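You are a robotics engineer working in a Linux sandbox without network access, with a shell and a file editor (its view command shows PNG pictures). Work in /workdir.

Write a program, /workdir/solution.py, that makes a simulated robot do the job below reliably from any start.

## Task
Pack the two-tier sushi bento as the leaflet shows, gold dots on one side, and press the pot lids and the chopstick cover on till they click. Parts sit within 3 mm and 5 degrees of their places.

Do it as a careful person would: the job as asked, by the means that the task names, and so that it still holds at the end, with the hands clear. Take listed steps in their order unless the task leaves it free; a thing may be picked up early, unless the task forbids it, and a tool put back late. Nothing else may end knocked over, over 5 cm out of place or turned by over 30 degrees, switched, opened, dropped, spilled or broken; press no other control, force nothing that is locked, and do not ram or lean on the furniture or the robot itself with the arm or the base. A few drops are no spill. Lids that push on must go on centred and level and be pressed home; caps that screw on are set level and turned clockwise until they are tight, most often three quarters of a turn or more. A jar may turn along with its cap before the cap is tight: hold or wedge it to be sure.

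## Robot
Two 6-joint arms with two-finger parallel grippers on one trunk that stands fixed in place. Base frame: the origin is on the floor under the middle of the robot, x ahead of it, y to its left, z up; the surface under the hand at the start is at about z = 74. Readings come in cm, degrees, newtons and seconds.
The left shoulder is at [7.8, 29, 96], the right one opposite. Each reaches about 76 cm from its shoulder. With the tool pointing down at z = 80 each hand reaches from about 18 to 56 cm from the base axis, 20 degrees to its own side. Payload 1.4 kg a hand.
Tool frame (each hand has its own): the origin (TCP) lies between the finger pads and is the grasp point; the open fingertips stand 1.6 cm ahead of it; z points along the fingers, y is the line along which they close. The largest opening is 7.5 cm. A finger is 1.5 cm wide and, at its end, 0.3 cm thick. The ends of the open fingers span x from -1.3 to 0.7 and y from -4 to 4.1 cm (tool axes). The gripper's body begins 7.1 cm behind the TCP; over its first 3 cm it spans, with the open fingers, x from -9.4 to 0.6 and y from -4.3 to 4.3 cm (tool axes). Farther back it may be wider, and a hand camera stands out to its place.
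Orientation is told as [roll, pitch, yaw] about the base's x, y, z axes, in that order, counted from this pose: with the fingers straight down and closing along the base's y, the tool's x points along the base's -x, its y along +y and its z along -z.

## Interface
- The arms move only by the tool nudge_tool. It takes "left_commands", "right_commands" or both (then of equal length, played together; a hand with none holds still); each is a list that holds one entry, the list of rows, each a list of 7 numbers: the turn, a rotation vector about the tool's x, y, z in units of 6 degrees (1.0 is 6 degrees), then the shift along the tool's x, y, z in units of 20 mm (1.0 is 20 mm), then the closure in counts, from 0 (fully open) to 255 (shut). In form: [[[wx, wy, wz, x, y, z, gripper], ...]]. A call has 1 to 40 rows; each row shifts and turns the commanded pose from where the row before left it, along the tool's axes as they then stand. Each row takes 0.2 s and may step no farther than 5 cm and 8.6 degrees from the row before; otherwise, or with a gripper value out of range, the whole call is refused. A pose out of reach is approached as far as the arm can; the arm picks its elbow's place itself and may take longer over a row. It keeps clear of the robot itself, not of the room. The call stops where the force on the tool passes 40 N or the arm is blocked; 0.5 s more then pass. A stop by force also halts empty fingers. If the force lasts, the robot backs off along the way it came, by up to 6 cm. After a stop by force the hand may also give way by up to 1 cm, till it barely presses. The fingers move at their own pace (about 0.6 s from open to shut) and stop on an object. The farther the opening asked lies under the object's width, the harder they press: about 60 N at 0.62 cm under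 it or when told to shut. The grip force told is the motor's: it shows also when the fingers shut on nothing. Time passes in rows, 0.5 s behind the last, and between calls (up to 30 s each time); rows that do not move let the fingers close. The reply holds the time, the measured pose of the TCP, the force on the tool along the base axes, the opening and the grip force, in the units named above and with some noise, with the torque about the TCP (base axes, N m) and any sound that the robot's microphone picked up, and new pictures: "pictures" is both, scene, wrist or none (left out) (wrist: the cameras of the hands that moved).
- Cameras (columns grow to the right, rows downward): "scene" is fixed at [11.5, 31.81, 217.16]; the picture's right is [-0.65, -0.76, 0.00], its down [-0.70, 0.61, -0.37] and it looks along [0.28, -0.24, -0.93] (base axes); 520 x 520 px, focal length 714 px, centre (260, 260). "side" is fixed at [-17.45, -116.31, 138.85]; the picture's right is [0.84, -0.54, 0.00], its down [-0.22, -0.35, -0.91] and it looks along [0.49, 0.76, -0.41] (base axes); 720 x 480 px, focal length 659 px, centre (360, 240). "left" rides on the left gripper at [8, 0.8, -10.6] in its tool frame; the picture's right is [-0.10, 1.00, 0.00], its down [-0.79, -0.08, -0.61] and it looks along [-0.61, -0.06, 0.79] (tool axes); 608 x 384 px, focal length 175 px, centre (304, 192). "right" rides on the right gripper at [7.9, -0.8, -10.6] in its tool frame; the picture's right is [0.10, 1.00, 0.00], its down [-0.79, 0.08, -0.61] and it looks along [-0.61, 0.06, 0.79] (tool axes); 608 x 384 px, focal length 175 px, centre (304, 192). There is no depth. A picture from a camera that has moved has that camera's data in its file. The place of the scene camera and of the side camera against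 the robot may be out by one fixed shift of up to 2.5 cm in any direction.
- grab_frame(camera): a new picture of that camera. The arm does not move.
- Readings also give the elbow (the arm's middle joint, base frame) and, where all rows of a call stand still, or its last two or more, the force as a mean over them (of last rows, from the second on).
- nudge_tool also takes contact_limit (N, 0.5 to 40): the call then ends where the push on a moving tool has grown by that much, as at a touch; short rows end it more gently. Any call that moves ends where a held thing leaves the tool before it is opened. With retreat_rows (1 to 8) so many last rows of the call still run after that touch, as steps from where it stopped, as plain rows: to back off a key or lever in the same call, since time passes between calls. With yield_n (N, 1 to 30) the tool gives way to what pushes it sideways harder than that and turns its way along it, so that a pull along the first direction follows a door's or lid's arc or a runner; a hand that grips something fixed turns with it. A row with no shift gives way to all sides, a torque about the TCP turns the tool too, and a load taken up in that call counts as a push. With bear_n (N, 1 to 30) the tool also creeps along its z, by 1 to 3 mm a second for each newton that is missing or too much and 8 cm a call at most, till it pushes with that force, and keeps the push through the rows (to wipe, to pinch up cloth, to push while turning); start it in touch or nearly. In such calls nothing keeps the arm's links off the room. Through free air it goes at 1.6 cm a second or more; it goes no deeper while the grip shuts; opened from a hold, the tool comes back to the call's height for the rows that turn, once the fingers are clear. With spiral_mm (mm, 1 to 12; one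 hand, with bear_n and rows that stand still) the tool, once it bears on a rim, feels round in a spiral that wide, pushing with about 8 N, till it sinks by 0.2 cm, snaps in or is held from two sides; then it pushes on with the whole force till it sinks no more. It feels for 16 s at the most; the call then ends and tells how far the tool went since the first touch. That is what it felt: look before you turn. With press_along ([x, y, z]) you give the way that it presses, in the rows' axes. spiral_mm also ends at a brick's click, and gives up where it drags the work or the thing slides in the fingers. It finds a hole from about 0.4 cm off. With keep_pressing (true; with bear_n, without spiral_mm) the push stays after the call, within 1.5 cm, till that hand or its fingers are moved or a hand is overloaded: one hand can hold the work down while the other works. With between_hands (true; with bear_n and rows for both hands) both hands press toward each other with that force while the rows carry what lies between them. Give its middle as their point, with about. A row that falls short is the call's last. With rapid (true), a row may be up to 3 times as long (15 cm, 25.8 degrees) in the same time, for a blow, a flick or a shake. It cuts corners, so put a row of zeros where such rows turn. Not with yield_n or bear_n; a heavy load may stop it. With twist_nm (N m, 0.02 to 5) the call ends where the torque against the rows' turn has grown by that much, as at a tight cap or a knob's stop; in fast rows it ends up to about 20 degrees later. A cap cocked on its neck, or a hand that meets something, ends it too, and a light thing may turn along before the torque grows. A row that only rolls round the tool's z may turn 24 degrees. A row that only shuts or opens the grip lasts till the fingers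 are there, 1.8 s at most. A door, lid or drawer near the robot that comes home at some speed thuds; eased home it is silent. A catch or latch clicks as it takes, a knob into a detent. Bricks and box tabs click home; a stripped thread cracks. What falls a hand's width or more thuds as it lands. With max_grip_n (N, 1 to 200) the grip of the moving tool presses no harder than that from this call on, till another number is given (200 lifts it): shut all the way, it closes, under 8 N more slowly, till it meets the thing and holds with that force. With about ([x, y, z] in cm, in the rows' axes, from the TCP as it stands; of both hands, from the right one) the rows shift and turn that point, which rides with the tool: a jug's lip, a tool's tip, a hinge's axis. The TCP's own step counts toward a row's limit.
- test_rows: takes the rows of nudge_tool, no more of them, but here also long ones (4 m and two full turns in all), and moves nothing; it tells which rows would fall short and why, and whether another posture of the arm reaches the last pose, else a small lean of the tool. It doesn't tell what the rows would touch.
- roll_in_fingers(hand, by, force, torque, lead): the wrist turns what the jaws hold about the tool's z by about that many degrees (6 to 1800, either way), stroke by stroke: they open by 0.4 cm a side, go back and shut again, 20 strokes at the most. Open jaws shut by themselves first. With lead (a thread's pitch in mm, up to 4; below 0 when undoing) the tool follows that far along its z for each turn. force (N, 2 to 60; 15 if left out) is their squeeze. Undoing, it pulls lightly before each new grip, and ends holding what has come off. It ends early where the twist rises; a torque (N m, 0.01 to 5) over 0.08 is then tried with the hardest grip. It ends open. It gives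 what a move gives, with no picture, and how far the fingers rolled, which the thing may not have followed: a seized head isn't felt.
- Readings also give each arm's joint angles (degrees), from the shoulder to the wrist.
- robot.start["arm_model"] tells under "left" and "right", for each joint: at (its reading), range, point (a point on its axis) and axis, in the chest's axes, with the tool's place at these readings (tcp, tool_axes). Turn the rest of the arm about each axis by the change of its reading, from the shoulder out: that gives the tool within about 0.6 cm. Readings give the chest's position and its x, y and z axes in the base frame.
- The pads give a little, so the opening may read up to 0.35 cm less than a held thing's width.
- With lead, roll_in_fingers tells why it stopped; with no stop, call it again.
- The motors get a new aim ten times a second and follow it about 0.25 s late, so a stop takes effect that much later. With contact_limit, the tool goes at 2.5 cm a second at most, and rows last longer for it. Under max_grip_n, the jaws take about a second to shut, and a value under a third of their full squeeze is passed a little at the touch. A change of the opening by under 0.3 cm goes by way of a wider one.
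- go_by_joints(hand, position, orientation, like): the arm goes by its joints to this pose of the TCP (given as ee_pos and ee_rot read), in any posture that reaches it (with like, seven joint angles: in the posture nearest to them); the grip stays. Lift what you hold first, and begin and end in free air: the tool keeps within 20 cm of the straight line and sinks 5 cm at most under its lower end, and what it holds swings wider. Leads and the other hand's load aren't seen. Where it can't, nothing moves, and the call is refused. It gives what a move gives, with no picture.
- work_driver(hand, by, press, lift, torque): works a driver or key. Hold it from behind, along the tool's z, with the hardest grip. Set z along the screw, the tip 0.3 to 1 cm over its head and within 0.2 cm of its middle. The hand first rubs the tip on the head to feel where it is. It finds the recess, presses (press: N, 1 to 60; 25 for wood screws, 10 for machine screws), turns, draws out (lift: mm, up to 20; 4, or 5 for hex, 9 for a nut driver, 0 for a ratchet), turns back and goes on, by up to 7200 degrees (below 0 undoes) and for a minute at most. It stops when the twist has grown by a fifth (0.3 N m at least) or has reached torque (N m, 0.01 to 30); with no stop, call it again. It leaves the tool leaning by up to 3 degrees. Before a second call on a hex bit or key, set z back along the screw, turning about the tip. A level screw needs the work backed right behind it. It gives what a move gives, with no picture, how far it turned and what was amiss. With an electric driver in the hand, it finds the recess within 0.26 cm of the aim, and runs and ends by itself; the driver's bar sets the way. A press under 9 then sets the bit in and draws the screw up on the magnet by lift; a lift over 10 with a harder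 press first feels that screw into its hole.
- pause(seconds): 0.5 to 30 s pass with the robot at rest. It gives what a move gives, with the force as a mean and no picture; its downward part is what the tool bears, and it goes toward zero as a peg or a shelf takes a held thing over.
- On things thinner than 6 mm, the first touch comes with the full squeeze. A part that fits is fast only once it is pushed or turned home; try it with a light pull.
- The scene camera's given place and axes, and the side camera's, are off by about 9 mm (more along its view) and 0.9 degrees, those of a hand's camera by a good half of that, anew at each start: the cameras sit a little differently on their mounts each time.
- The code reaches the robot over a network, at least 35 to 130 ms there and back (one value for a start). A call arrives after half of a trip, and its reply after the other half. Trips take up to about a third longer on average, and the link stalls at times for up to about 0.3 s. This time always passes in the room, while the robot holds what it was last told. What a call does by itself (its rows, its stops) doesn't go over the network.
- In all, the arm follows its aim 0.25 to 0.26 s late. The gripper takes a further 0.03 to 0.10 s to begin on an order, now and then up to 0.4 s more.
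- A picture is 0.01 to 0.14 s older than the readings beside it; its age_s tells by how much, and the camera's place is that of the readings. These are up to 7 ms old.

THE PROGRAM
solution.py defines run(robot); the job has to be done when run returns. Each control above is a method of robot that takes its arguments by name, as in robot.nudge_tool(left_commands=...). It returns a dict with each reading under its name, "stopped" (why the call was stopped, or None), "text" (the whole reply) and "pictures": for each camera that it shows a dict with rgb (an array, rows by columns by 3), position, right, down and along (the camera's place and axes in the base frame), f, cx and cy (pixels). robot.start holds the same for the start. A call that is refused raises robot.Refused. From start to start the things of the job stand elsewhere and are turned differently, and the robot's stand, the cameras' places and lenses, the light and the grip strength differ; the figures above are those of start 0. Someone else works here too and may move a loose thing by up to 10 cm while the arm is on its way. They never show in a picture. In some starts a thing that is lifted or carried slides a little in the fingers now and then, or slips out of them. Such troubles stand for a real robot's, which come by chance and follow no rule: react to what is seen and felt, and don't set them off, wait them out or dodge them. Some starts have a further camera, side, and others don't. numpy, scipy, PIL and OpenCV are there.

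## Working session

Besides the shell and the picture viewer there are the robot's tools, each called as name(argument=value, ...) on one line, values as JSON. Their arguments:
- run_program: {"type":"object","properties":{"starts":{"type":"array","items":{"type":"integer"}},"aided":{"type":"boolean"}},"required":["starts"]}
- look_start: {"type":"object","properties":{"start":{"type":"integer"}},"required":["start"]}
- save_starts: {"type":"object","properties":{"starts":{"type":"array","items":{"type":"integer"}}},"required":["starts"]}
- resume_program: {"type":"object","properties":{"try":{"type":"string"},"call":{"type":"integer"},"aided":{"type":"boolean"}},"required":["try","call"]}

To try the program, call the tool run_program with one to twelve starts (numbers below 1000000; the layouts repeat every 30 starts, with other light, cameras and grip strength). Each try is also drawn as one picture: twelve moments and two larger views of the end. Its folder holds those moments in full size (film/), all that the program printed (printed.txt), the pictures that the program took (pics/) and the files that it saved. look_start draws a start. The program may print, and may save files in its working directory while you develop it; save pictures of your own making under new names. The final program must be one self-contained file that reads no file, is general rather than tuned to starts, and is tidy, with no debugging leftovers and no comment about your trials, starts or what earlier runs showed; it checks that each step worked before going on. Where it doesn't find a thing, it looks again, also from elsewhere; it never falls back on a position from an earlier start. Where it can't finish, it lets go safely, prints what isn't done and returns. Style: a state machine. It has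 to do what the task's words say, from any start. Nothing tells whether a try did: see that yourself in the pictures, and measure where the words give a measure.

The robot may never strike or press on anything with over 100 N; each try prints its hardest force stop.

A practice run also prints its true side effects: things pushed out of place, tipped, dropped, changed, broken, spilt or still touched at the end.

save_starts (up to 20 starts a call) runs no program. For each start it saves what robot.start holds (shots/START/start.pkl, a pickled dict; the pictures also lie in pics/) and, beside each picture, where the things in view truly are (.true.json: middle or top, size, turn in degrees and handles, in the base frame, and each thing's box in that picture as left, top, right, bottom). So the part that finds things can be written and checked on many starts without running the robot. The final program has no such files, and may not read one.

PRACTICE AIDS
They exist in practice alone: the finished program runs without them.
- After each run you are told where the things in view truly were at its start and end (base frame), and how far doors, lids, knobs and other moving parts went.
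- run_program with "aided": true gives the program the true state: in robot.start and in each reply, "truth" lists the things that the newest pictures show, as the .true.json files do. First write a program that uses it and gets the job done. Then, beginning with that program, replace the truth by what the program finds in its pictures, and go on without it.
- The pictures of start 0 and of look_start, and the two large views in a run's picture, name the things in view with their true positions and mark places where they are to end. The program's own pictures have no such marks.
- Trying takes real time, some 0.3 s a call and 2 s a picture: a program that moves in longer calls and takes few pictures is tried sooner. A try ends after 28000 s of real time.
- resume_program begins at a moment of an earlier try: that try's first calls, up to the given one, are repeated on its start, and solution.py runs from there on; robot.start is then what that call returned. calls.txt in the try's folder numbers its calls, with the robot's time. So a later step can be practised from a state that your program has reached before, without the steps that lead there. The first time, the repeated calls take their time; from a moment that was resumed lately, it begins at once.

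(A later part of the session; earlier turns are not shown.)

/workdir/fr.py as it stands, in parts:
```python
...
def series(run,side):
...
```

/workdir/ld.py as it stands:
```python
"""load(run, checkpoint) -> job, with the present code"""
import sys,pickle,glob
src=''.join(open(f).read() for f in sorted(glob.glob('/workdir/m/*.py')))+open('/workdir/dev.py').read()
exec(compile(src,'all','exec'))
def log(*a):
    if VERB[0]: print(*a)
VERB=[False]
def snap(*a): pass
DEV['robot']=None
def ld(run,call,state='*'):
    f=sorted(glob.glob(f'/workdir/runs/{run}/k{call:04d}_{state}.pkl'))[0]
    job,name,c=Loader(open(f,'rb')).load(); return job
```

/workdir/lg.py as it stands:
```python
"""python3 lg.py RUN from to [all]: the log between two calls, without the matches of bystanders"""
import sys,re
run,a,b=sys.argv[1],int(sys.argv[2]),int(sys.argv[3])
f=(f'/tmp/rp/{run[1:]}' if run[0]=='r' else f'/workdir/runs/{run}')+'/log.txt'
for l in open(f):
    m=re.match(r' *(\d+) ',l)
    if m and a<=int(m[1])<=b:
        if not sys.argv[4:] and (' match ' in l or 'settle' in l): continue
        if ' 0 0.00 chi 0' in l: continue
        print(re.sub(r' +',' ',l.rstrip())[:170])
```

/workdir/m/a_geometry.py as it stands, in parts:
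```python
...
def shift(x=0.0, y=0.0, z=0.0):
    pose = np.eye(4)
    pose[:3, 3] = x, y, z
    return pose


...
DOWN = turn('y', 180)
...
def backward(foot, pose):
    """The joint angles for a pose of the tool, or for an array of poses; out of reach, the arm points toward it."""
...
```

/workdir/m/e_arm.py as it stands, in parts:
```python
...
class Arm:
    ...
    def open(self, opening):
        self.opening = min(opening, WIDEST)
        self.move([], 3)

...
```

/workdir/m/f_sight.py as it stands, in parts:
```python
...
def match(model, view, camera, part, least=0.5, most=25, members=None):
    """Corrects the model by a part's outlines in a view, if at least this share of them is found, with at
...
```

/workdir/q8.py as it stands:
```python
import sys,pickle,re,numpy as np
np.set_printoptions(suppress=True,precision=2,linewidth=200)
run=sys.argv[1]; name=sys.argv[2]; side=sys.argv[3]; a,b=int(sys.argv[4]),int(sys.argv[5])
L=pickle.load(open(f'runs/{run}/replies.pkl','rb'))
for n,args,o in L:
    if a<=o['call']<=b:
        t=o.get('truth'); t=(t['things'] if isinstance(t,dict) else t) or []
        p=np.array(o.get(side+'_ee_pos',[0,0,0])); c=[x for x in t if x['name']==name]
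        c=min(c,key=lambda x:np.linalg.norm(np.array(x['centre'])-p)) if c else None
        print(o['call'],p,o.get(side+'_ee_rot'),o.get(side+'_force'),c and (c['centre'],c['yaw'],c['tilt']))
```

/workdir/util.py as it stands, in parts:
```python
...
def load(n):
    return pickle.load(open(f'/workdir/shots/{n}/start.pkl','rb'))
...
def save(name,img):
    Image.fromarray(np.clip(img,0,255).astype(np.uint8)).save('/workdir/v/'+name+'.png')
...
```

View /workdir/v/a.png

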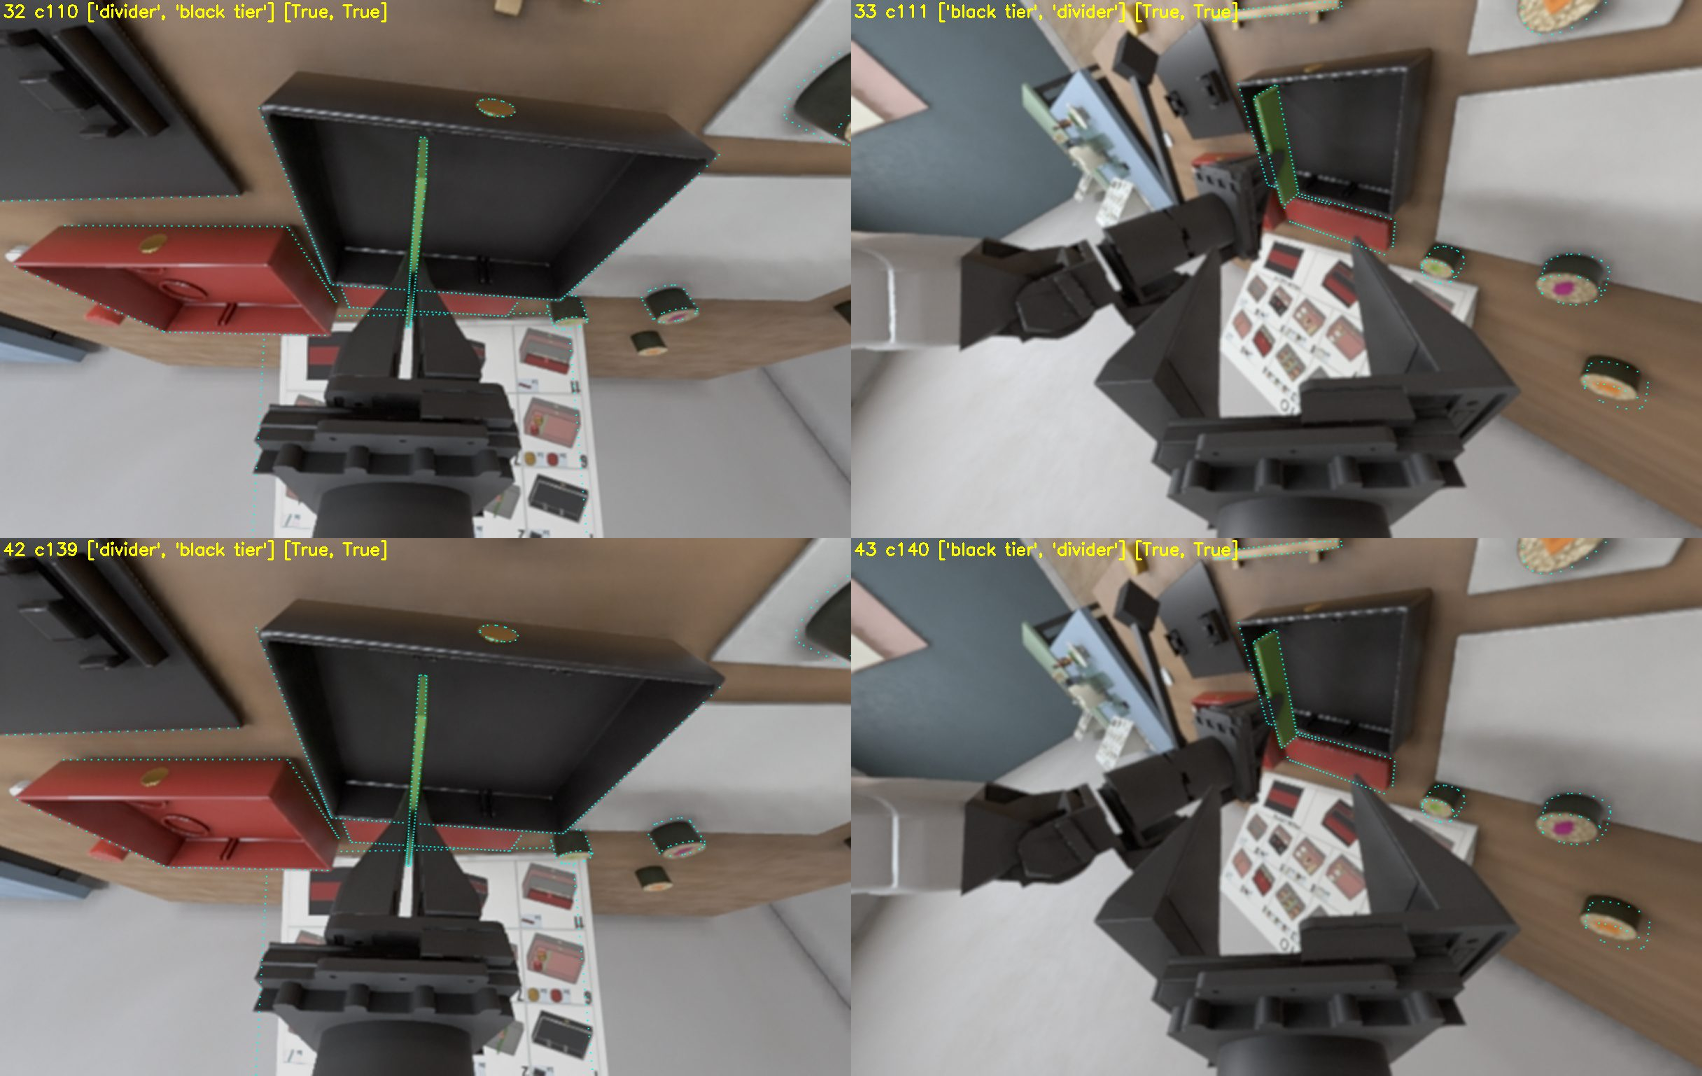

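```bash
cd /workdir && python lg.py 029_start25 95 226 | grep -E "seated|TRUTH divider.*rel|descend" | cut -c1-120 | head -64; python q8.py 029_start25 'black bento tier' right 101 101;  python q8.py 029_start25 'black bento tier' right 224 224
```

```text
 97 TRUTH divider [ 0.03 -0.39 -0.05] yaw 0.0 lean 2.4/2 rel [-0.1 0.07 -0.06]
 101 TRUTH divider [-0.11 -0.43 0.09] yaw -0.5 lean 1.8/2 rel [-0.12 0.01 0.08]
 102 seated? [0. 0.] [ 0.77 -0.3 6.27 -1.3 -1.78 0.3 ] 0
 104 TRUTH divider [-0. -0.48 0.14] yaw -0.5 lean 2.8/3 rel [-0. 0. 0.12]
 108 descend 8.11 aside 0.23 held 0.20 1.00 [-1.8, 1.5, -0.9]
 109 descend 7.23 aside 0.36 held 0.19 0.80 [2.4, -2.6, 0.0]
 110 descend 6.79 aside 0.06 held 0.35 1.01 [0.8, -0.3, 0.4]
 111 descend 5.99 aside 0.14 held 0.30 0.80 [-2.5, 2.6, -0.3]
 112 descend 5.07 aside 0.15 held 0.16 0.47 [1.3, -2.6, 0.4]
 113 descend 5.80 aside 0.59 held 0.77 1.87 [-1.0, 0.4, 0.6]
 115 TRUTH divider [-0.15 -0.48 0.15] yaw 0.0 lean 2.3/2 rel [-0.12 0.01 0.14]
 116 seated? [0. 0.] [ 0.59 -0.44 6.39 -1.41 -1.84 -0.19] 0
 118 TRUTH divider [-0.04 -0.53 0.15] yaw 0.2 lean 3.2/3 rel [-0.01 0.01 0.14]
 125 descend 8.38 aside 1.38 held 0.04 0.49 [-1.5, 0.9, -1.3]
 126 descend 7.20 aside 0.66 held 0.13 0.12 [0.9, -1.9, -0.3]
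 127 descend 5.38 aside 1.33 held 0.84 -1.18 [-1.3, 1.2, -2.2]
 128 descend 6.11 aside 0.72 held 0.06 0.22 [2.7, -2.1, -1.1]
 129 descend 5.90 aside 0.27 held 0.08 0.70 [-0.9, 1.6, -0.1]
 130 descend 5.07 aside 0.03 held 0.18 0.52 [0.1, -0.2, 1.1]
 131 descend 4.75 aside 0.03 held 0.18 0.81 [-1.2, 1.0, -0.7]
 132 descend 4.33 aside 0.05 held 0.16 0.83 [-2.8, 1.9, 0.3]
 133 TRUTH divider [-0.05 -0.68 0.02] yaw -0.1 lean 0.9/1 rel [-0.07 -0.07 0.01]
 136 TRUTH divider [ 0.21 -0.72 0.1 ] yaw 0.3 lean 0.2/0 rel [ 0.21 -0.12 0.08]
 138 descend 3.96 aside 0.14 held 0.33 0.78 [0.9, -1.8, 2.1]
 139 descend 3.50 aside 0.21 held 0.06 0.55 [1.2, -3.2, 0.2]
 140 descend 3.67 aside 0.05 held 0.11 1.02 [1.3, -1.5, 0.8]
 141 descend 3.21 aside 0.09 held 0.02 0.84 [-0.9, 0.3, -0.4]
 142 descend 3.22 aside 0.14 held 0.14 1.03 [1.6, -1.9, 0.9]
 143 descend 3.19 aside 0.12 held 0.24 1.18 [0.8, -2.0, 1.0]
 144 TRUTH divider [-0.17 -0.62 0.22] yaw -0.4 lean 0.5/1 rel [-0.1 -0.1 0.2]
 145 seated? [0.3 0. ] [ 0.04 -0.23 3.12 -0.51 0.08 -0.8 ] 0
 146 TRUTH divider [-0.13 -0.65 0.18] yaw -0.7 lean 0.6/1 rel [-0.08 -0.14 0.17]
 152 TRUTH divider [ 0.17 -0.61 0.06] yaw 0.5 lean 0.7/1 rel [-0.05 -0.02 0.04]
 153 seated? [0.3 0. ] [0.03 0.71 3.18 0.19 0.53 1.53] 0
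 155 TRUTH divider [-0.05 -0.57 0.3 ] yaw 0.0 lean 1.3/0 rel [-0.11 0.02 0.28]
 162 descend 6.66 aside 0.39 held 0.12 1.03 [-1.1, 1.6, -0.3]
 163 descend 5.77 aside 0.83 held 0.12 0.91 [-1.5, 1.4, 0.6]
 164 descend 4.80 aside 0.43 held 0.40 0.69 [-0.8, 1.0, 0.5]
 165 descend 4.57 aside 0.47 held 0.39 1.14 [0.9, -2.5, 0.2]
 166 descend 3.25 aside 0.59 held 0.18 0.46 [1.6, -1.3, -0.3]
 169 TRUTH divider [ 0.2 -0.72 0.19] yaw 0.1 lean 0.5/1 rel [-0.09 -0.06 0.18]
 170 seated? [0.3 0. ] [-0.13 0.61 3.73 0.58 0.51 0.69] 0
 172 TRUTH divider [ 0.53 -0.76 0.27] yaw 0.6 lean 0.5/2 rel [-0.13 0. 0.26]
 176 descend 7.84 aside 1.18 held 0.07 1.17 [1.5, -1.8, -0.3]
 177 descend 6.16 aside 0.66 held 0.23 0.29 [1.1, -2.0, -0.2]
 178 descend 5.82 aside 0.65 held 0.25 0.34 [0.0, 0.8, -1.1]
 179 descend 5.52 aside 0.04 held 0.13 0.75 [-2.3, 1.7, -0.6]
 180 descend 4.97 aside 0.47 held 0.09 0.85 [-0.7, 1.4, 0.3]
 181 descend 4.02 aside 0.24 held 0.08 0.53 [-1.4, 1.9, -0.9]
 182 descend 3.92 aside 0.18 held 0.19 1.23 [-0.3, -0.6, 1.7]
 183 descend 2.99 aside 0.09 held 0.07 0.85 [1.4, -2.6, 1.9]
 186 TRUTH divider [-0.04 -0.54 0.38] yaw 0.2 lean 1.0/1 rel [-0.65 0.23 0.37]
 187 seated? [0.3 0.09] [ 1.06 -0.06 3.99 -0.71 -0.4 1.35] 0
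 189 TRUTH divider [ 0.02 -0.6 0.16] yaw -0.1 lean 0.8/1 rel [-0.08 -0.07 0.14]
 193 descend 5.29 aside 0.48 held 0.11 1.01 [0.6, 0.0, 0.7]
 194 descend 4.44 aside 0.17 held 0.11 0.74 [-0.2, 0.4, 0.7]
 195 descend 3.97 aside 0.16 held 0.30 0.87 [3.3, -3.8, -0.5]
 196 descend 3.77 aside 0.28 held 0.31 1.30 [1.7, -1.5, 2.8]
 198 TRUTH divider [-0.04 -0.44 0.22] yaw 0.0 lean 1.1/1 rel [-0.08 0.06 0.2 ]
 199 seated? [ 0.3 -0.09] [ 0.7 -0.19 4.12 -0.71 -0.79 -0.05] 0
 201 TRUTH divider [-0.1 -0.5 0.26] yaw -0.3 lean 1.5/1 rel [-0.11 0.02 0.25]
 204 descend 4.91 aside 0.14 held 0.11 0.82 [2.0, -1.9, -0.2]
 205 descend 3.85 aside 0.11 held 0.08 0.55 [2.0, -2.4, 0.8]
 206 descend 3.67 aside 0.05 held 0.07 0.88 [-1.7, 2.8, 0.3]
101 [ 45.86 -26.57  92.81] [44.7, 14.8, -13.0] [-2.3, 0.1, 0.6] ([46.3, -8.5, 76.1], -102.0, 0)
224 [ 45.91 -26.6   92.78] [44.8, 15.0, -13.0] [0.6, 0.2, -0.1] ([45.6, -8.5, 76.1], -104.0, 0)
```

```bash
cd /workdir && python lg.py 029_start29 395 525 | grep -E "STATE|TROUBLE|seated|TRUTH carrot|descend|move|in hand|width" | cut -c1-120 | head -60
```

```text
 395 STATE CHECK 20 carrot maki real 582
 397 TRUTH carrot maki [0.08 0.23 0.03] yaw -0.0 lean 1.3/0
 397 TRUTH carrot maki [0.07 0.22 0.03] yaw -0.0 lean 0.3/0 rel [ 0.01 0.02 -0.01]
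 397 STATE CHOOSE 20 carrot maki real 586
 397 STATE LOCATE 20 carrot maki real 586
 400 TRUTH carrot maki [ 0.22 0.55 -0.28] yaw 0.0 lean 0.4/0
 400 STATE PLAN 20 carrot maki real 594
 400 move carrot maki right 2.5 black tier [ -0.25 0. 2.34 0. -24.87 0. ]
 400 STATE APPROACH 20 carrot maki real 594
 404 TRUTH carrot maki [ 0.18 0.58 -0.33] yaw 0.0 lean 0.3/0
 406 descend 2.95 aside 0.09 held 0.23 -0.08 [0.8, 1.8, 0.3]
 407 descend 3.02 aside 0.05 held 0.20 0.14 [-0.7, -1.0, -0.3]
 408 descend 2.80 aside 0.14 held 0.27 0.14 [-2.5, -2.1, -0.1]
 409 TRUTH carrot maki [ 0.17 0.61 -0.33] yaw -0.0 lean 0.3/0
 411 descend 2.31 aside 0.14 held 0.18 0.11 [-0.5, -0.6, -0.4]
 412 descend 1.45 aside 0.08 held 0.19 -0.07 [-1.8, -0.7, 0.3]
 413 descend 0.80 aside 0.06 held 0.07 -0.05 [-0.2, 0.3, -0.4]
 414 descend 0.21 aside 0.15 held 0.15 0.01 [-0.6, -0.6, 0.5]
 415 descend -0.05 aside 0.13 held 0.13 -0.04 [0.2, 0.2, -0.6]
 415 STATE GRASP 20 carrot maki real 614
 416 TRUTH carrot maki [ 0.17 0.61 -0.33] yaw 0.0 lean 0.3/0
 418 width 3.44 3.6 9.3 [-0.37 0.08 -0.34 -0.16 -0.7 0.08]
 421 TRUTH carrot maki [0.32 0.52 1.02] yaw -0.0 lean 1.9/0
 421 in hand [ 0.23 -0.01 0.29 -1.06 2.04 0.38]
 421 STATE CARRY 20 carrot maki real 624
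 423 STATE SET_DOWN 20 carrot maki real 631
 424 TRUTH carrot maki [0.04 0.62 0.99] yaw -0.0 lean 0.4/1 rel [-0.09 0.5 0.94]
 425 descend 5.02 aside 0.15 held 0.15 -0.13 [1.3, 0.3, -0.2]
 426 descend 4.43 aside 0.11 held 0.13 0.02 [-0.4, -0.9, 0.3]
 427 descend 3.71 aside 0.10 held 0.08 -0.14 [1.2, 0.0, -1.6]
 428 descend 3.38 aside 0.23 held 0.23 0.28 [0.6, 0.3, -0.1]
 429 descend 2.55 aside 0.16 held 0.07 0.05 [-0.1, -1.0, -0.6]
 430 descend 2.44 aside 0.09 held 0.10 0.09 [0.6, -0.9, -0.4]
 431 TRUTH carrot maki [0.03 0.57 1. ] yaw -0.0 lean 0.2/2 rel [-0.09 0.44 0.95]
 432 descend 1.95 aside 0.11 held 0.19 0.19 [0.6, 0.7, 0.6]
 433 descend 1.24 aside 0.16 held 0.11 0.09 [0.3, 0.2, 0.2]
 434 descend 0.95 aside 0.12 held 0.08 0.29 [-0.5, -1.1, 2.9]
 435 descend 0.85 aside 0.04 held 0.11 0.79 [-1.7, -1.0, 4.7]
 437 TRUTH carrot maki [0.09 0.62 0.96] yaw -0.0 lean 0.4/0 rel [-0.04 0.48 0.91]
 437 seated? [-0.02 0.05 1.03 0.45 -0.13 -0. ]
 437 TROUBLE the carrot maki meets something on its way down
 437 STATE RECOVER 20 carrot maki real 648
 444 STATE CARRY 20 carrot maki real 675
 445 STATE SET_DOWN 20 carrot maki real 680
 446 TRUTH carrot maki [0.08 0.49 1.15] yaw 0.0 lean 0.4/6 rel [-0.05 0.35 1.1 ]
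 449 descend 5.64 aside 0.16 held 0.15 -0.01 [0.2, -0.5, 1.4]
 450 descend 5.00 aside 0.13 held 0.17 -0.04 [-0.6, 0.4, 0.2]
 451 descend 4.48 aside 0.11 held 0.11 0.08 [-0.1, -0.4, -0.8]
 452 descend 3.84 aside 0.09 held 0.11 0.05 [-0.2, 0.3, -0.3]
 453 descend 3.02 aside 0.21 held 0.20 -0.22 [-0.6, 0.2, -0.2]
 454 descend 2.51 aside 0.21 held 0.21 0.10 [1.7, 0.3, -0.4]
 455 descend 2.36 aside 0.06 held 0.26 0.10 [-0.2, 1.1, -0.9]
 456 TRUTH carrot maki [0.09 0.48 1.12] yaw 0.0 lean 0.2/6 rel [-0.04 0.34 1.07]
 457 descend 1.96 aside 0.10 held 0.09 0.18 [-0.4, 0.6, -0.3]
 458 descend 1.21 aside 0.11 held 0.08 0.04 [-0.8, 0.1, 1.5]
 459 descend 0.99 aside 0.16 held 0.14 0.38 [-0.9, 0.7, 1.7]
 460 descend 0.91 aside 0.11 held 0.25 0.92 [-2.1, 0.2, 4.9]
 462 TRUTH carrot maki [0.11 0.67 1.1 ] yaw -0.0 lean 0.6/0 rel [-0.02 0.53 1.05]
 462 seated? [ 0.05 0.02 1.07 0.12 -0.68 -0. ]
 462 TROUBLE the carrot maki meets something on its way down
```

```bash
cd /workdir && python lg.py 029_start29 415 424 all | grep -E "snap|carrot" | cut -c1-140; python q8.py 029_start29 'carrot maki' right 415 424; python lg.py 029_start25 75 101 all | grep -v match | cut -c1-150 | head -50
```

```text
 415 STATE GRASP 20 carrot maki real 614
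 416 match carrot maki 85 0.78 chi 1 blur 3.2 [ 0.11 0.02 0.13 0.16 -0.06 -0. ]
 416 snap 99 ['carrot maki'] [True]
 416 TRUTH carrot maki [ 0.17 0.61 -0.33] yaw 0.0 lean 0.3/0
 421 match carrot maki 56 0.51 chi 1 blur 2.6 [0.05 0.04 0.09 1.15 1.36 0.05]
 421 snap 100 ['carrot maki'] [True]
 421 TRUTH carrot maki [0.32 0.52 1.02] yaw -0.0 lean 1.9/0
 421 STATE CARRY 20 carrot maki real 624
 423 STATE SET_DOWN 20 carrot maki real 631
 424 match carrot maki 55 0.35 chi 1 blur 1.3 [-0.02 0.04 0.03 -0.07 0.16 0.22]
 424 match carrot maki 62 0.38 chi 6 blur 5.8 [-0.5 -0.02 -0.25 -3.31 8.09 -0.23]
 424 match carrot maki 60 0.32 chi 2 blur 21.3 [ -1.41 -0.08 0.18 -4.47 9.47 -11.43]
 424 match carrot maki 49 0.83 chi 1 blur 0.4 [-0. 0.02 -0.01 -0.09 -0.09 0.32]
 424 snap 101 ['carrot maki', 'black tier'] [False, True]
 424 TRUTH carrot maki [0.04 0.62 0.99] yaw -0.0 lean 0.4/1 rel [-0.09 0.5 0.94]
415 [47.46 12.11 77.59] [1.1, -29.4, 47.4] [0.2, 0.2, -0.6] ([47.4, 10.5, 75.9], -31.0, 0)
416 [47.45 12.1  77.57] [1.1, -29.4, 47.4] [0.3, 0.3, 0.6] ([47.4, 10.5, 75.9], -31.0, 0)
417 [47.43 12.03 77.73] [1.4, -29.5, 47.5] [1.8, 1.0, 0.1] ([47.4, 10.5, 75.9], -31.0, 0)
418 [47.53 12.16 78.17] [1.4, -30.0, 47.6] [1.5, 1.7, 1.0] ([47.3, 10.6, 75.9], -31.0, 0)
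419 [47.52 12.1  78.84] [1.4, -29.7, 47.5] [-0.6, -0.8, 0.4] ([47.2, 10.6, 76.6], -31.0, 0)
420 [47.54 12.11 80.14] [1.4, -29.7, 47.6] [1.2, 1.6, -0.6] ([47.3, 10.6, 76.6], -32.0, 0)
421 [47.54 12.11 80.14] [1.4, -29.7, 47.6] [1.5, 1.8, -0.1] ([47.3, 10.6, 76.6], -32.0, 0)
422 [47.44 12.03 80.69] [1.4, -29.4, 47.6] [-1.2, -0.4, -1.1] ([47.2, 10.5, 77.1], -32.0, 1)
423 [ 44.99 -12.95  83.35] [-4.7, -28.9, 92.0] [-0.2, -0.8, 0.6] ([44.9, -13.9, 80.5], 10.0, 1)
424 [ 44.98 -12.95  83.34] [-4.7, -28.9, 92.0] [1.1, 0.5, 0.7] ([44.9, -13.9, 80.5], 10.0, 1)
 75 descend 2.87 aside 0.03 held 0.04 0.07 [0.6, -0.2, 0.4]
 76 snap 21 ['divider'] [True]
 76 TRUTH divider [ 0.12 -0.09 0.01] yaw 0.3 lean 5.8/0
 76 settle [-0.04 -0.12 0. 0.08 0.03 0.28] [-0.24 -0.01 -0.17]
 77 descend 2.28 aside 0.04 held 0.03 0.08 [-0.4, -0.4, 1.3]
 78 descend 1.64 aside 0.06 held 0.06 -0.04 [0.5, 0.4, 0.0]
 79 descend 1.07 aside 0.10 held 0.07 0.02 [0.6, -0.3, -0.3]
 80 descend 0.42 aside 0.02 held 0.05 -0.05 [-0.1, 0.6, 0.5]
 81 descend 0.04 aside 0.14 held 0.12 0.05 [-0.7, -0.8, 0.2]
 81 STATE GRASP 20 divider real 165
 82 snap 22 ['divider'] [True]
 82 TRUTH divider [ 0.13 -0.03 0. ] yaw 0.3 lean 5.6/0
 82 settle [-0.19 -0.05 -0.03 -0.37 0.09 0.43] [-0.34 -0.08 -0.14]
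 83 settle [-0.05 -0.25 0.08 0.05 0.06 -0.16] [-0. 0.03 0.04]
 84 settle [ 0.11 0.06 -0.02 0.03 0.08 -0.41] [-0.05 -0.03 0.07]
 85 settle [ 0.1 -0.01 -0. 0.21 0.15 -0.24] [-0.34 -0.1 -0.03]
 86 settle [ 0.04 -0.15 0.1 0.24 -0.14 -0.2 ] [-0.07 -0.09 0.12]
 87 settle [-0.01 -0.13 0.09 0.27 -0.07 0.06] [ 0.05 -0.03 0.22]
 88 settle [ 0.02 -0.11 0.08 0.22 -0.06 -0.04] [ 0.16 -0.01 0.32]
 90 width 0.18 0.3 53.6 [-0.04 0.04 -0.11 -0.2 -0.07 0.11]
 91 rise [-0.1 0.02 0.69]
 92 rise [-0.02 0.01 1.95]
 93 snap 23 ['divider'] [True]
 93 TRUTH divider [ 0.14 0.01 -0.06] yaw 0.3 lean 5.4/5
 93 in hand [ 0.11 -0. 0.12 -0.03 -0.55 0.01]
 93 STATE CARRY 20 divider real 176
 94 route 0.3 0 4
 95 swing left 25 [-48.74 68.32 19.95 69.65 12.23 37.26] lead [ 0.25 -0.34 1.35]
 95 route 0.3 0 0
 96 swing right 26 [-12.24 49.58 46.88 97.7 44.89 -1.04] lead [-0.09 0.17 -0.06]
 96 STATE SET_DOWN 20 divider real 189
 97 snap 24 ['divider', 'black tier'] [True, True]
 97 TRUTH divider [ 0.03 -0.39 -0.05] yaw 0.0 lean 2.4/2 rel [-0.1 0.07 -0.06]
 97 TRUTH black tier [ 0.13 -0.46 0.01] yaw 0.5 lean 0.1/0
 98 snap 25 ['black tier', 'divider'] [True, True]
 98 TRUTH black tier [ 0.01 -0.42 0.02] yaw 0.2 lean 0.1/0 rel [ 0.09 -0.09 -0.05]
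 98 TRUTH divider [-0.08 -0.32 0.07] yaw -0.2 lean 2.0/2
 98 align 4.30: 1.05 4.40 2.0
 98 settle [ 0.62 0.61 -0.39 -0.6 1.8 0.71] [ 0.21 -0.32 1.2 ]
 99 settle held back [-0.28 0.03 -0.61]
 101 snap 26 ['divider', 'black tier'] [True, True]
 101 TRUTH divider [-0.11 -0.43 0.09] yaw -0.5 lean 1.8/2 rel [-0.12 0.01 0.08]
 101 TRUTH black tier [ 0.01 -0.44 0.02] yaw 0.4 lean 0.0/0
```

```bash
cd /workdir && cat > q15.py <<'E'
import re,glob,pickle,numpy as np
from ld import *
R=[];S=[]
for d in sorted(glob.glob('runs/02[89]_start*')):
    L={o['call']:(a,o) for n,a,o in pickle.load(open(d+'/replies.pkl','rb'))}
    for l in open(d+'/log.txt'):
        m=re.match(r' *(\d+) +descend (\S+) aside (\S+) held (\S+) (\S+) \[(.*)\]',l)
        if m:
            a,o=L[int(m[1])]; side='left' if 'left_commands' in a else 'right'
            pose=shift(*o[side+'_ee_pos']); pose[:3,:3]=Rotation.from_euler('xyz',o[side+'_ee_rot'],degrees=True).as_matrix()
            q=backward((6,30 if side=='left' else -30),pose@DOWN)
            if float(m[2])>1.5: R.append((*q,float(m[3]),float(m[4]),float(m[5])))
R=np.array(R)
for lo,hi in ((9,15),(15,18),(18,20),(20,22),(22,24),(24,27),(27,30),(30,35),(35,45),(45,60),(60,90),(90,150)):
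    k=(R[:,2]>=lo)&(R[:,2]<hi)
    if k.any(): print(lo,hi,k.sum(),np.percentile(R[k,6],[50,90,98]).round(2),np.percentile(abs(R[k,8]),[50,90]).round(2))
E
OMP_NUM_THREADS=1 python q15.py; cat q10.py; python q10.py 029_start25 left 95 116
```

```text
9 15 72 [0.2  0.65 1.27] [0.48 1.03]
15 18 44 [0.14 0.36 0.59] [0.2  0.55]
18 20 42 [0.17 0.28 0.35] [0.3  0.88]
20 22 53 [0.12 0.28 0.35] [0.26 0.68]
22 24 89 [0.12 0.25 0.28] [0.26 0.89]
24 27 152 [0.1  0.25 0.34] [0.2  0.73]
27 30 187 [0.11 0.22 0.32] [0.23 0.66]
30 35 270 [0.1  0.21 0.31] [0.16 0.51]
35 45 521 [0.09 0.2  0.27] [0.13 0.35]
45 60 947 [0.09 0.19 0.27] [0.11 0.32]
60 90 2759 [0.08 0.19 0.28] [0.08 0.27]
90 150 1757 [0.1  0.26 0.41] [0.09 0.63]
import sys; from fr import *
S=series('runs/'+sys.argv[1],sys.argv[2]); a,b=int(sys.argv[3]),int(sys.argv[4])
L={o['call']:o for n,_,o in pickle.load(open(f'runs/{sys.argv[1]}/replies.pkl','rb'))}
for c,w,q,f,r,aim in S:
    if a<=c<=b: print(c,len(w)-1,'t%.1f'%L[c]['clock'],'aim',w[-1],'lag',w[-1]-q,L[c][sys.argv[2]+'_joint angles'])
95 26 t245.2 aim [-48.87  66.97  19.96  69.38  12.61  37.43] lag [-0.13 -1.35  0.   -0.27  0.38  0.18] [48.7, 68.4, 0.0, 33.6, 56.0, 102.2, 37.3]
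97 1 t252.0 aim [-48.87  66.97  19.96  69.38  12.61  37.43] lag [-0.15 -1.3   0.21 -0.4   0.37  0.14] [48.7, 68.2, 0.0, 33.7, 55.9, 102.3, 37.3]
99 2 t254.3 aim [-49.08  68.45  18.66  67.69  13.24  37.89] lag [-0.28  0.16  0.88 -0.37  0.39  0.29] [48.8, 68.2, 0.0, 31.6, 54.3, 102.9, 37.6]
100 4 t255.6 aim [-48.93  67.27  17.58  68.03  13.08  37.67] lag [-0.15 -0.97  0.96 -0.7   0.04  0.01] [48.8, 68.1, 0.0, 30.7, 54.8, 103.0, 37.6]
101 1 t256.4 aim [-48.93  67.27  17.58  68.03  13.08  37.67] lag [-0.15 -1.08  1.21 -0.83  0.04  0.01] [48.8, 68.1, 0.0, 30.7, 54.8, 103.0, 37.6]
103 3 t259.0 aim [-48.92  68.46  13.99  70.88  13.08  37.66] lag [-0.12  0.78 -0.61  0.9  -0.02 -0.02] [48.8, 67.8, 0.0, 28.0, 56.4, 103.0, 37.6]
104 1 t259.8 aim [-48.92  68.46  13.99  70.88  13.08  37.66] lag [-0.14  0.35 -0.03  0.1   0.04  0.05] [48.8, 67.8, 0.0, 28.3, 56.7, 103.0, 37.6]
106 3 t262.2 aim [-49.14  69.82  10.86  75.46  13.    37.51] lag [-0.42  0.77 -0.52  0.21  0.25  0.12] [48.7, 69.1, 0.0, 25.1, 61.5, 102.8, 37.4]
107 4 t263.6 aim [-48.86  68.03  11.19  75.23  12.98  37.46] lag [-0.17 -1.09  0.87 -0.48  0.24  0.1 ] [48.7, 69.2, 0.0, 23.9, 62.1, 102.8, 37.4]
108 3 t264.8 aim [-49.11  69.03  11.4   75.41  13.2   37.53] lag [-0.23  0.53 -0.27  0.25  0.22  0.12] [48.9, 68.5, 0.0, 25.6, 61.3, 103.0, 37.4]
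109 3 t266.2 aim [-49.15  70.28   9.95  76.1   13.18  37.56] lag [-0.2   0.33 -0.67  0.4   0.21  0.17] [49.0, 70.5, 0.0, 23.4, 62.5, 103.0, 37.5]
110 3 t267.4 aim [-49.13  71.01   9.97  74.73  13.18  37.61] lag [-0.13  0.19 -0.05 -0.12  0.08  0.09] [49.0, 71.0, 0.0, 23.3, 61.3, 103.0, 37.5]
111 3 t268.8 aim [-49.06  71.35  10.97  74.24  13.05  37.54] lag [-0.03  0.15  0.02  0.02  0.1   0.05] [49.0, 71.2, 0.0, 24.7, 60.4, 102.9, 37.5]
112 3 t270.0 aim [-48.96  69.74  14.    71.8   13.07  37.51] lag [-0.06 -1.35  0.8  -0.66  0.12  0.01] [48.9, 71.1, 0.0, 26.8, 58.8, 102.9, 37.4]
113 3 t271.1 aim [-49.    68.28  18.4   68.26  13.1   37.48] lag [-0.12 -0.42  1.6  -0.43  0.18  0.06] [48.9, 68.6, 0.0, 30.7, 54.9, 102.9, 37.5]
114 4 t272.6 aim [-49.02  67.68  16.6   68.68  13.15  37.5 ] lag [-0.04 -0.28 -0.16 -0.01  0.21  0.07] [49.0, 68.0, 0.0, 30.4, 55.0, 103.0, 37.5]
115 1 t273.4 aim [-49.02  67.68  16.6   68.68  13.15  37.5 ] lag [-0.08 -0.33 -0.25  0.01  0.22  0.07] [48.9, 68.0, 0.0, 30.6, 54.9, 103.0, 37.4]
```

```bash
cd /workdir && grep -E "move divider" runs/029_start*/log.txt | sed -e 's/  */ /g' | cut -c6-120; cat f3.py; ls runs/029_start25/k00*PLAN*
```

```text
029_start0/log.txt: 49 move divider left 11.7 black tier [ -4.39 0. 2.86 0. -39.79 0. ]
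029_start0/log.txt: 119 move divider left 3.0 black tier [ -2.25 0. 2.94 0. -24.87 0. ]
029_start0/log.txt: 826 move divider right 10.3 red tier [ -4.39 0. 2.86 0. -39.79 0. ]
029_start11/log.txt: 51 move divider right 3.1 black tier [ -4.25 0. 2.94 0. -24.87 0. ]
029_start11/log.txt: 138 move divider left 1.5 black tier [ -2.16 0. 2.98 0. -14.92 0. ]
029_start11/log.txt:1095 move divider right 4.5 red tier [ -2.33 0. 2.9 0. -32.83 0. ]
029_start11/log.txt:1176 move divider right 0.0 red tier [ -0.16 0. 2.98 0. -14.92 0. ]
029_start12/log.txt: 51 move divider right 1.8 black tier [ -2.25 0. 2.94 0. -24.87 0. ]
029_start12/log.txt: 147 move divider right 1.5 black tier [ -0.25 0. 2.94 0. -24.87 0. ]
029_start12/log.txt:1042 move divider right 1.4 red tier [ -0.25 0. 2.94 0. -24.87 0. ]
029_start12/log.txt:1128 move divider right 1.6 red tier [-0.05 0. 3. 0. -4.97 0. ]
029_start16/log.txt: 49 move divider right 8.6 black tier [ -2.39 0. 2.86 0. -39.79 0. ]
029_start16/log.txt: 125 move divider right 0.0 black tier [ -0.16 0. 2.98 0. -14.92 0. ]
029_start16/log.txt: 192 move divider right 5.8 black tier [ -4.33 0. 2.9 0. -32.83 0. ]
029_start16/log.txt: 915 move divider right 2.2 red tier [ -2.25 0. 2.94 0. -24.87 0. ]
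029_start17/log.txt: 49 move divider right 0.2 black tier [-0.05 0. 3. 0. -4.97 0. ]
029_start17/log.txt: 120 move divider right 0.2 black tier [-0.05 0. 3. 0. -4.97 0. ]
029_start17/log.txt:1064 move divider right 0.2 red tier [-0.05 0. 3. 0. -4.97 0. ]
029_start18/log.txt: 49 move divider right 6.0 black tier [ -4.33 0. 2.9 0. -32.83 0. ]
029_start18/log.txt: 139 move divider right 3.6 black tier [ -4.25 0. 2.94 0. -24.87 0. ]
029_start18/log.txt: 992 move divider right 1.9 red tier [ -2.25 0. 2.94 0. -24.87 0. ]
029_start21/log.txt: 49 move divider right 0.2 black tier [ -0.16 0. 2.98 0. -14.92 0. ]
029_start21/log.txt: 272 move divider right 0.1 black tier [ -0.16 0. 2.98 0. -14.92 0. ]
029_start21/log.txt:1293 move divider right 0.0 red tier [ -0.16 0. 2.98 0. -14.92 0. ]
029_start21/log.txt:1369 move divider right 0.0 red tier [ -0.16 0. 2.98 0. -14.92 0. ]
029_start25/log.txt: 71 move divider left 2.5 black tier [ -0.25 0. 2.94 0. -24.87 0. ]
029_start25/log.txt: 298 move divider left 0.8 black tier [ -0.16 0. 2.98 0. -14.92 0. ]
029_start25/log.txt:1235 move divider left 2.5 red tier [ -2.25 0. 2.94 0. -24.87 0. ]
029_start27/log.txt: 75 move divider right 1.9 black tier [ -2.25 0. 2.94 0. -24.87 0. ]
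029_start27/log.txt: 176 move divider left 1.3 black tier [ -0.16 0. 2.98 0. -14.92 0. ]
029_start29/log.txt: 49 move divider right 1.3 black tier [ -0.25 0. 2.94 0. -24.87 0. ]
029_start29/log.txt: 131 move divider right 1.0 black tier [ -2.16 0. 2.98 0. -14.92 0. ]
029_start29/log.txt:1296 move divider right 0.8 red tier [ -2.16 0. 2.98 0. -14.92 0. ]
029_start6/log.txt: 71 move divider right 1.5 black tier [ -0.25 0. 2.94 0. -24.87 0. ]
029_start6/log.txt: 153 move divider right 0.7 black tier [ -2.16 0. 2.98 0. -14.92 0. ]
029_start6/log.txt: 933 move divider right 0.5 red tier [ -2.16 0. 2.98 0. -14.92 0. ]
029_start9/log.txt: 49 move divider right 0.8 black tier [ -2.16 0. 2.98 0. -14.92 0. ]
029_start9/log.txt: 123 move divider right 0.4 black tier [ -0.16 0. 2.98 0. -14.92 0. ]
029_start9/log.txt: 910 move divider right 0.2 red tier [ -0.16 0. 2.98 0. -14.92 0. ]
from feas import *
import sys
def job_for(n):
    sp=world(n); res=pickle.load(open(f'/tmp/lay{n}.pkl','rb'))
    pic=sp.robot.start['pictures']['scene']; sp.scene=View(pic,sp.overhead_gain,sp.overhead.world())
    sp.look_from_above=lambda:None
    for k in (COVER,POT_LID,CHOPSTICK):
        for h in res[k.name]:
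            if h[0]>(.25 if k is POT_LID else .45): Part(sp.model,k,upright(h[1],h[2],rest_height(k),h[3]),rest_spread(k))
    for L in res['leaflet']: Part(sp.model,LEAFLET,L,rest_spread(LEAFLET))
    fixed=np.ones((290,148),np.uint8)
    for p in sp.model.parts:
        if p.kind in (*MAKI.values(),ROLL,BALL,DIVIDER,CHOPSTICK):
            cv2.fillConvexPoly(fixed,cv2.convexHull(((place(p.world(),np.c_[rounded(p.kind.plan,1.5),np.zeros(len(rounded(p.kind.plan,1.5)))])[:,:2]-WHOLE_TABLE[0])*2).astype(np.int32)),0)
    def bare_table(part):
        bare=fixed.copy(); plans=[]
        for other in sp.model.parts:
            plans.append(((place(other.world(), other.kind.body.corners)[:, :2] - WHOLE_TABLE[0]) * 2).astype(np.int32))
            cv2.fillConvexPoly(bare, cv2.convexHull(plans[-1]), int(other is part))
        return bare
    sp.bare_table=bare_table; sp.extent=cv2.convexHull(np.vstack(list(sp.plans().values())))
    j=Job.__new__(Job); j.robot=sp.robot; j.space=sp; j.model=sp.model; j.placed=[None]*len(STEPS); j.troubles=[[] for _ in STEPS]; j.redone=[0]*len(STEPS); j.uncovered=[]
    return j
if __name__=='__main__':
  for n in map(int,sys.argv[1:]):
    j=job_for(n); sp=j.space; s=''; t0=time.time()
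    for j.index,step in enumerate(STEPS):
        loose=[p for p in j.parts(step.kind) if p not in j.placed]
        if not loose or not j.parts(step.host): s+=' %s:?'%step.kind.name[:3]; continue
        j.part=p=min(loose,key=lambda p:miss(p.world(),j.seat(step))[0]); tag=''
        for k in range(4):
            t1=time.time(); st=j.plan()
            if st is State.DRAW_NEARER:
                a=sp.nearest_arm(p.world()[:3,3])
                try: tools=sp.drag_plan(a,p)
                except Trouble: tag+='NODRAG'; break
                d=((tools[-1]@shift(z=FINGERTIP))-(tools[0]@shift(z=FINGERTIP)))[:3,3]
                q=a.tool.angles_for(tools[0])
                tag+='drag%s(%d: %.1f,%.1f e%.0f p%.0f %.0fs)'%(a.side[0],len(tools),d[0],d[1],q[2],lean_of(tools[0]@DOWN),time.time()-t1); p.pose=shift(*d)@p.pose
            elif j.move.host is None:
                tag+='~%s%.0f>'%(j.move.arm.side[0],j.move.cost); p.pose=j.move.seat
            else:
                tag+='%s%.0f'%(j.move.arm.side[0].upper(),j.move.cost); break
        if len(tag)>2 or tag[1:] not in '01234': s+=' %s:%s'%(step.kind.name.replace('chopstick c','c').replace('pot l','pl')[:3],tag)
        p.pose=j.seat(step); j.placed[j.index]=p
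    print(n,s,'%.0fs'%(time.time()-t0),flush=True)
runs/029_start25/k0071_PLAN.pkl
```

```bash
cd /workdir && python lg.py 029_start17 1790 1900 | grep -E "STATE|TROUBLE|descend|move|swing|snap|drag" | cut -c1-130 | head -70
```

```text
1791 snap 336 ['chopstick'] [True]
1791 STATE CARRY 20 chopstick real 2404
1793 swing right 16 [ 2.89 27.45 78.33 69.25 3.86 81.97] lead [ 0.12 -0.39 -0.61]
1793 STATE SET_DOWN 20 chopstick real 2410
1794 snap 337 ['chopstick', 'lid'] [True, True]
1796 descend 2.53 aside 0.25 held 0.12 -0.00 [0.2, 0.7, 0.7]
1797 descend 1.94 aside 0.06 held 0.07 0.03 [0.3, 1.1, 0.2]
1798 descend 1.35 aside 0.05 held 0.01 -0.05 [-0.7, -0.5, -0.3]
1799 snap 338 ['chopstick', 'lid'] [True, True]
1800 descend 1.07 aside 0.04 held 0.07 -0.01 [-0.3, -0.3, -0.4]
1801 descend 0.61 aside 0.07 held 0.09 -0.15 [0.0, 1.2, 0.2]
1802 descend 0.25 aside 0.18 held 0.16 0.25 [0.3, -0.1, 1.2]
1803 descend -0.05 aside 0.16 held 0.30 0.55 [0.6, -0.3, 4.4]
1804 descend -0.11 aside 0.13 held 0.44 1.11 [0.2, -0.2, 4.9]
1806 snap 339 ['chopstick', 'lid'] [True, True]
1806 STATE RELEASE 20 chopstick real 2431
1811 STATE CHECK 20 chopstick real 2438
1812 swing right 21 [-1.07 48.9 42.49 85.33 -1.08 -1.43] lead [ 0.19 -0.72 -0.22]
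1813 snap 340 ['lid', 'chopstick'] [True, True]
1813 STATE CHOOSE 20 chopstick real 2443
1813 STATE LOCATE 20 chopstick cover real 2443
1814 swing right 16 [-0.66 63.58 33.09 56.86 -1.59 -1.38] lead [ 0.3 -0.43 0.72]
1815 snap 341 ['chopstick cover'] [True]
1815 STATE PLAN 20 chopstick cover real 2448
1816 swing right 36 [-85.37 -21.05 105.34 85.52 0.3 0.56] lead [ 0.1 -0.39 -0.14]
1817 swing left 23 [-84.81 -20.7 104.96 85.54 0.28 -0.09] lead [-0.13 -0.26 -0.21]
1818 move chopstick cover right 10.0 lid [-4.05 0. 2.1 0. -4.97 0. ]
1818 STATE APPROACH 20 chopstick cover real 2461
1819 swing left 23 [ 1.46 -25.06 65.07 80.4 -1.22 -0.54] lead [ 0.14 -0.34 0.14]
1820 swing right 36 [ -0.15 70.56 20.88 78.82 -4.41 -76.49] lead [ 0.57 -0.37 1.26]
1821 snap 342 ['chopstick cover'] [True]
1824 descend 6.56 aside 0.19 held 0.22 1.51 [-1.4, 0.3, -0.2]
1825 TROUBLE the fingers met something on their way to the chopstick cover
1825 STATE RECOVER 20 chopstick cover real 2478
1826 swing right 36 [-85.68 -21.28 105.71 85.57 0.3 0.57] lead [ 0.21 -0.56 -0.04]
1827 swing left 23 [-84.8 -20.12 104.25 85.57 0.18 -0.1 ] lead [-0.13 0.03 -0.36]
1828 STATE CHOOSE 20 chopstick cover real 2487
1828 STATE LOCATE 20 chopstick cover real 2487
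1829 swing left 23 [ 0.75 -24.42 64.56 80.56 -0.32 0.28] lead [-0.09 -0.22 0.15]
1830 swing right 36 [-0.6 62.31 33.41 56.41 -1.6 -1.51] lead [-0.01 -0.51 -0.39]
1831 snap 343 ['chopstick cover'] [True]
1831 STATE PLAN 20 chopstick cover real 2497
1832 swing right 36 [-86.05 -21.14 105.62 85.62 0.36 0.94] lead [ 0.33 -0.53 -0.04]
1833 swing left 23 [-84.32 -20.12 104.41 85.41 0.12 -0.96] lead [-0.33 0.02 -0.29]
1834 move chopstick cover right 10.9 lid [-2.05 0. 2.1 0. -4.97 0. ]
1834 STATE APPROACH 20 chopstick cover real 2510
1835 swing left 23 [ 0.8 -24.64 64.86 80.29 -0.5 -0.35] lead [-0.08 -0.24 0.15]
1836 swing right 39 [ -0.5 73.58 16.39 81.56 5.19 102.35] lead [ 0.08 -0.22 0.46]
1837 snap 344 ['chopstick cover'] [True]
1841 descend 3.74 aside 0.03 held 0.08 1.36 [-5.4, 0.2, 0.4]
1842 descend 2.98 aside 0.29 held 0.23 1.18 [-2.9, 0.4, 0.1]
1843 descend 1.81 aside 0.37 held 0.58 0.58 [-9.1, 0.3, 2.2]
1844 snap 345 ['chopstick cover'] [True]
1847 descend 1.58 aside 0.62 held 0.48 1.49 [-0.9, -0.1, 0.4]
1848 TROUBLE the fingers met something on their way to the chopstick cover
1848 STATE RECOVER 20 chopstick cover real 2536
1850 swing right 39 [-85.61 -21.18 105.26 85.93 0.59 1.09] lead [ 0.14 -0.54 -0.21]
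1851 swing left 23 [-84.29 -20.33 104.91 85.02 0.15 -0.79] lead [-0.33 -0.02 -0.13]
1852 STATE CHOOSE 20 chopstick cover real 2548
1852 STATE LOCATE 20 chopstick cover real 2548
1853 swing left 23 [ 0.62 -24.67 64.65 80.23 -0.43 0.04] lead [-0.07 -0.15 -0.01]
1854 swing right 36 [-0.63 64.08 29.39 58.55 -1.49 -1.3 ] lead [ 0.13 -0.43 -0.67]
1855 snap 346 ['chopstick cover'] [True]
1855 STATE PLAN 20 chopstick cover real 2559
1856 swing right 36 [-85.59 -20.74 105.24 85.41 0.4 0.58] lead [ 0.13 -0.29 -0.1 ]
1857 swing left 23 [-84.26 -19.95 104.28 85.07 0.1 -0.53] lead [-0.33 0.22 -0.3 ]
1858 move chopstick cover right 13.2 lid [ 1.95 0. 2.1 0. -4.97 0. ]
1858 STATE APPROACH 20 chopstick cover real 2572
1859 swing left 23 [ 0.05 -24.58 64.24 80.34 0.29 0.22] lead [-0.06 -0.09 -0.18]
1860 swing right 39 [ 4.02 70.43 20.14 80.67 4.54 97.56] lead [ 0.3 -0.34 0.35]
```

```bash
cd /workdir && cat fr.py | head -40; cat > q16.py <<'E'
from fr import *
R=[]
for d in sorted(glob.glob('runs/029_start*'))[:8]:
    for side in ('left','right'):
        S=series(d,side)
        for c,w,q,f,r,aim in S:
            w=np.array(w)
            if len(w)<3 or abs(f[2])>3: continue
            ch=w[-1]-w[max(0,len(w)-4)]
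            R.append((*q,*ch,*(w[-1]-q),np.hypot(r[0,3]-6,abs(r[1,3]-(30 if side=='left' else -30)))))
R=np.array(R); np.save('/tmp/lag.npy',R); print(R.shape)
for j in (1,2,3):
  print('joint',j)
  for lo,hi in ((0,30),(30,38),(38,44),(44,50),(50,55),(55,60),(60,65),(65,80)):
    k=(R[:,18]>=lo)&(R[:,18]<hi)
    up,dn=k&(R[:,6+j]>0.9)&(R[:,6+j]<6),k&(R[:,6+j]<-0.9)&(R[:,6+j]>-6)
    if up.sum()>5 and dn.sum()>5:
        a,b=np.median(R[up,12+j]),np.median(R[dn,12+j]); print(lo,hi,up.sum(),dn.sum(),'fric %.2f sag %.2f  sd %.2f %.2f'%((a-b)/2,(a+b)/2,R[up,12+j].std(),R[dn,12+j].std()))
E
OMP_NUM_THREADS=1 python q16.py
```

```text
"""per start and arm: friction lag and settle quality"""
import sys,pickle,glob,re,numpy as np
exec(open('m/a_geometry.py').read())
np.set_printoptions(suppress=True,precision=2,linewidth=200)
def series(run,side):
    L=pickle.load(open(f'{run}/replies.pkl','rb')); foot=(6.0,30.0 if side=='left' else -30.0)
    def rd(o):
        p=shift(*o[side+'_ee_pos']); p[:3,:3]=Rotation.from_euler('xyz',o[side+'_ee_rot'],degrees=True).as_matrix(); return p@DOWN
    aim=rd(L[0][2]); out=[]
    for n,a,o in L[1:]:
        if side+'_commands' not in a: continue
        way=[aim]
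        for r in a[side+'_commands'][0]: way.append(way[-1]@pose_of(np.r_[np.array(r[3:6])*2,np.array(r[:3])*6*DEG]))
        aim=way[-1]; r=rd(o)
        if o['stopped'] or any('out of reach' in k for k in o): aim=r
        out.append((o['call'],backward(foot,np.array(way)),backward(foot,r),o[side+'_force'],r,aim))
    return out
if __name__=='__main__':
  for run in sorted(glob.glob('runs/'+sys.argv[1]+'_*'),key=lambda s:int(s.split('start')[1])):
    for side in ('right','left'):
        S=series(run,side); res=[]; gain=[]
        for j in range(6):
            X=[];Y=[]
            for (c0,w0,q0,*_),(c1,w1,q1,*_) in zip(S,S[1:]):
                d=w1[-1,j]-w1[0,j]; d0=w0[-1,j]-w0[0,j]
                if 0.8<abs(d)<4 and 0.8<abs(d0)<4 and d*d0<0 and np.abs(w1[-1]-w1[0]).max()<5:
                    Y.append(np.sign(d)*((w1[-1,j]-q1[j])-(w0[-1,j]-q0[j]))/2)
            res.append(np.median(Y) if len(Y)>3 else np.nan); gain.append(np.subtract(*np.percentile(Y,[75,25])) if len(Y)>3 else np.nan)
        print(run[5:].ljust(12),side.ljust(5),np.array(res),np.array(gain))
(10940, 19)
joint 1
0 30 90 49 fric 0.35 sag -0.16  sd 0.64 0.70
30 38 175 203 fric 0.36 sag -0.11  sd 0.33 0.40
38 44 231 370 fric 0.40 sag 0.02  sd 0.42 0.44
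44 50 168 326 fric 0.48 sag -0.07  sd 0.55 0.57
50 55 107 166 fric 0.54 sag -0.16  sd 0.54 0.58
55 60 153 144 fric 0.56 sag 0.21  sd 0.85 0.79
60 65 54 82 fric 0.58 sag -0.14  sd 0.81 0.70
65 80 41 75 fric 0.40 sag 0.08  sd 0.77 0.94
joint 2
0 30 16 13 fric 0.12 sag -0.49  sd 0.62 0.54
30 38 53 73 fric 0.21 sag -0.64  sd 0.56 0.45
38 44 183 209 fric 0.31 sag -0.47  sd 0.59 0.56
44 50 288 260 fric 0.36 sag -0.22  sd 0.89 0.85
50 55 210 179 fric 0.33 sag 0.03  sd 1.07 0.96
55 60 214 199 fric 0.39 sag -0.34  sd 1.41 1.59
60 65 80 67 fric 0.32 sag 0.08  sd 1.26 1.28
65 80 58 43 fric 0.51 sag -0.09  sd 1.25 1.31
joint 3
0 30 58 114 fric 0.26 sag 0.29  sd 0.83 0.94
30 38 221 358 fric 0.20 sag 0.35  sd 0.55 0.59
38 44 477 756 fric 0.23 sag 0.12  sd 0.48 0.47
44 50 469 649 fric 0.30 sag 0.12  sd 0.54 0.60
50 55 266 345 fric 0.24 sag -0.02  sd 0.56 0.70
55 60 221 257 fric 0.33 sag 0.27  sd 0.89 0.84
60 65 99 130 fric 0.23 sag 0.09  sd 0.81 0.70
65 80 64 76 fric 0.17 sag 0.44  sd 0.91 1.92
```

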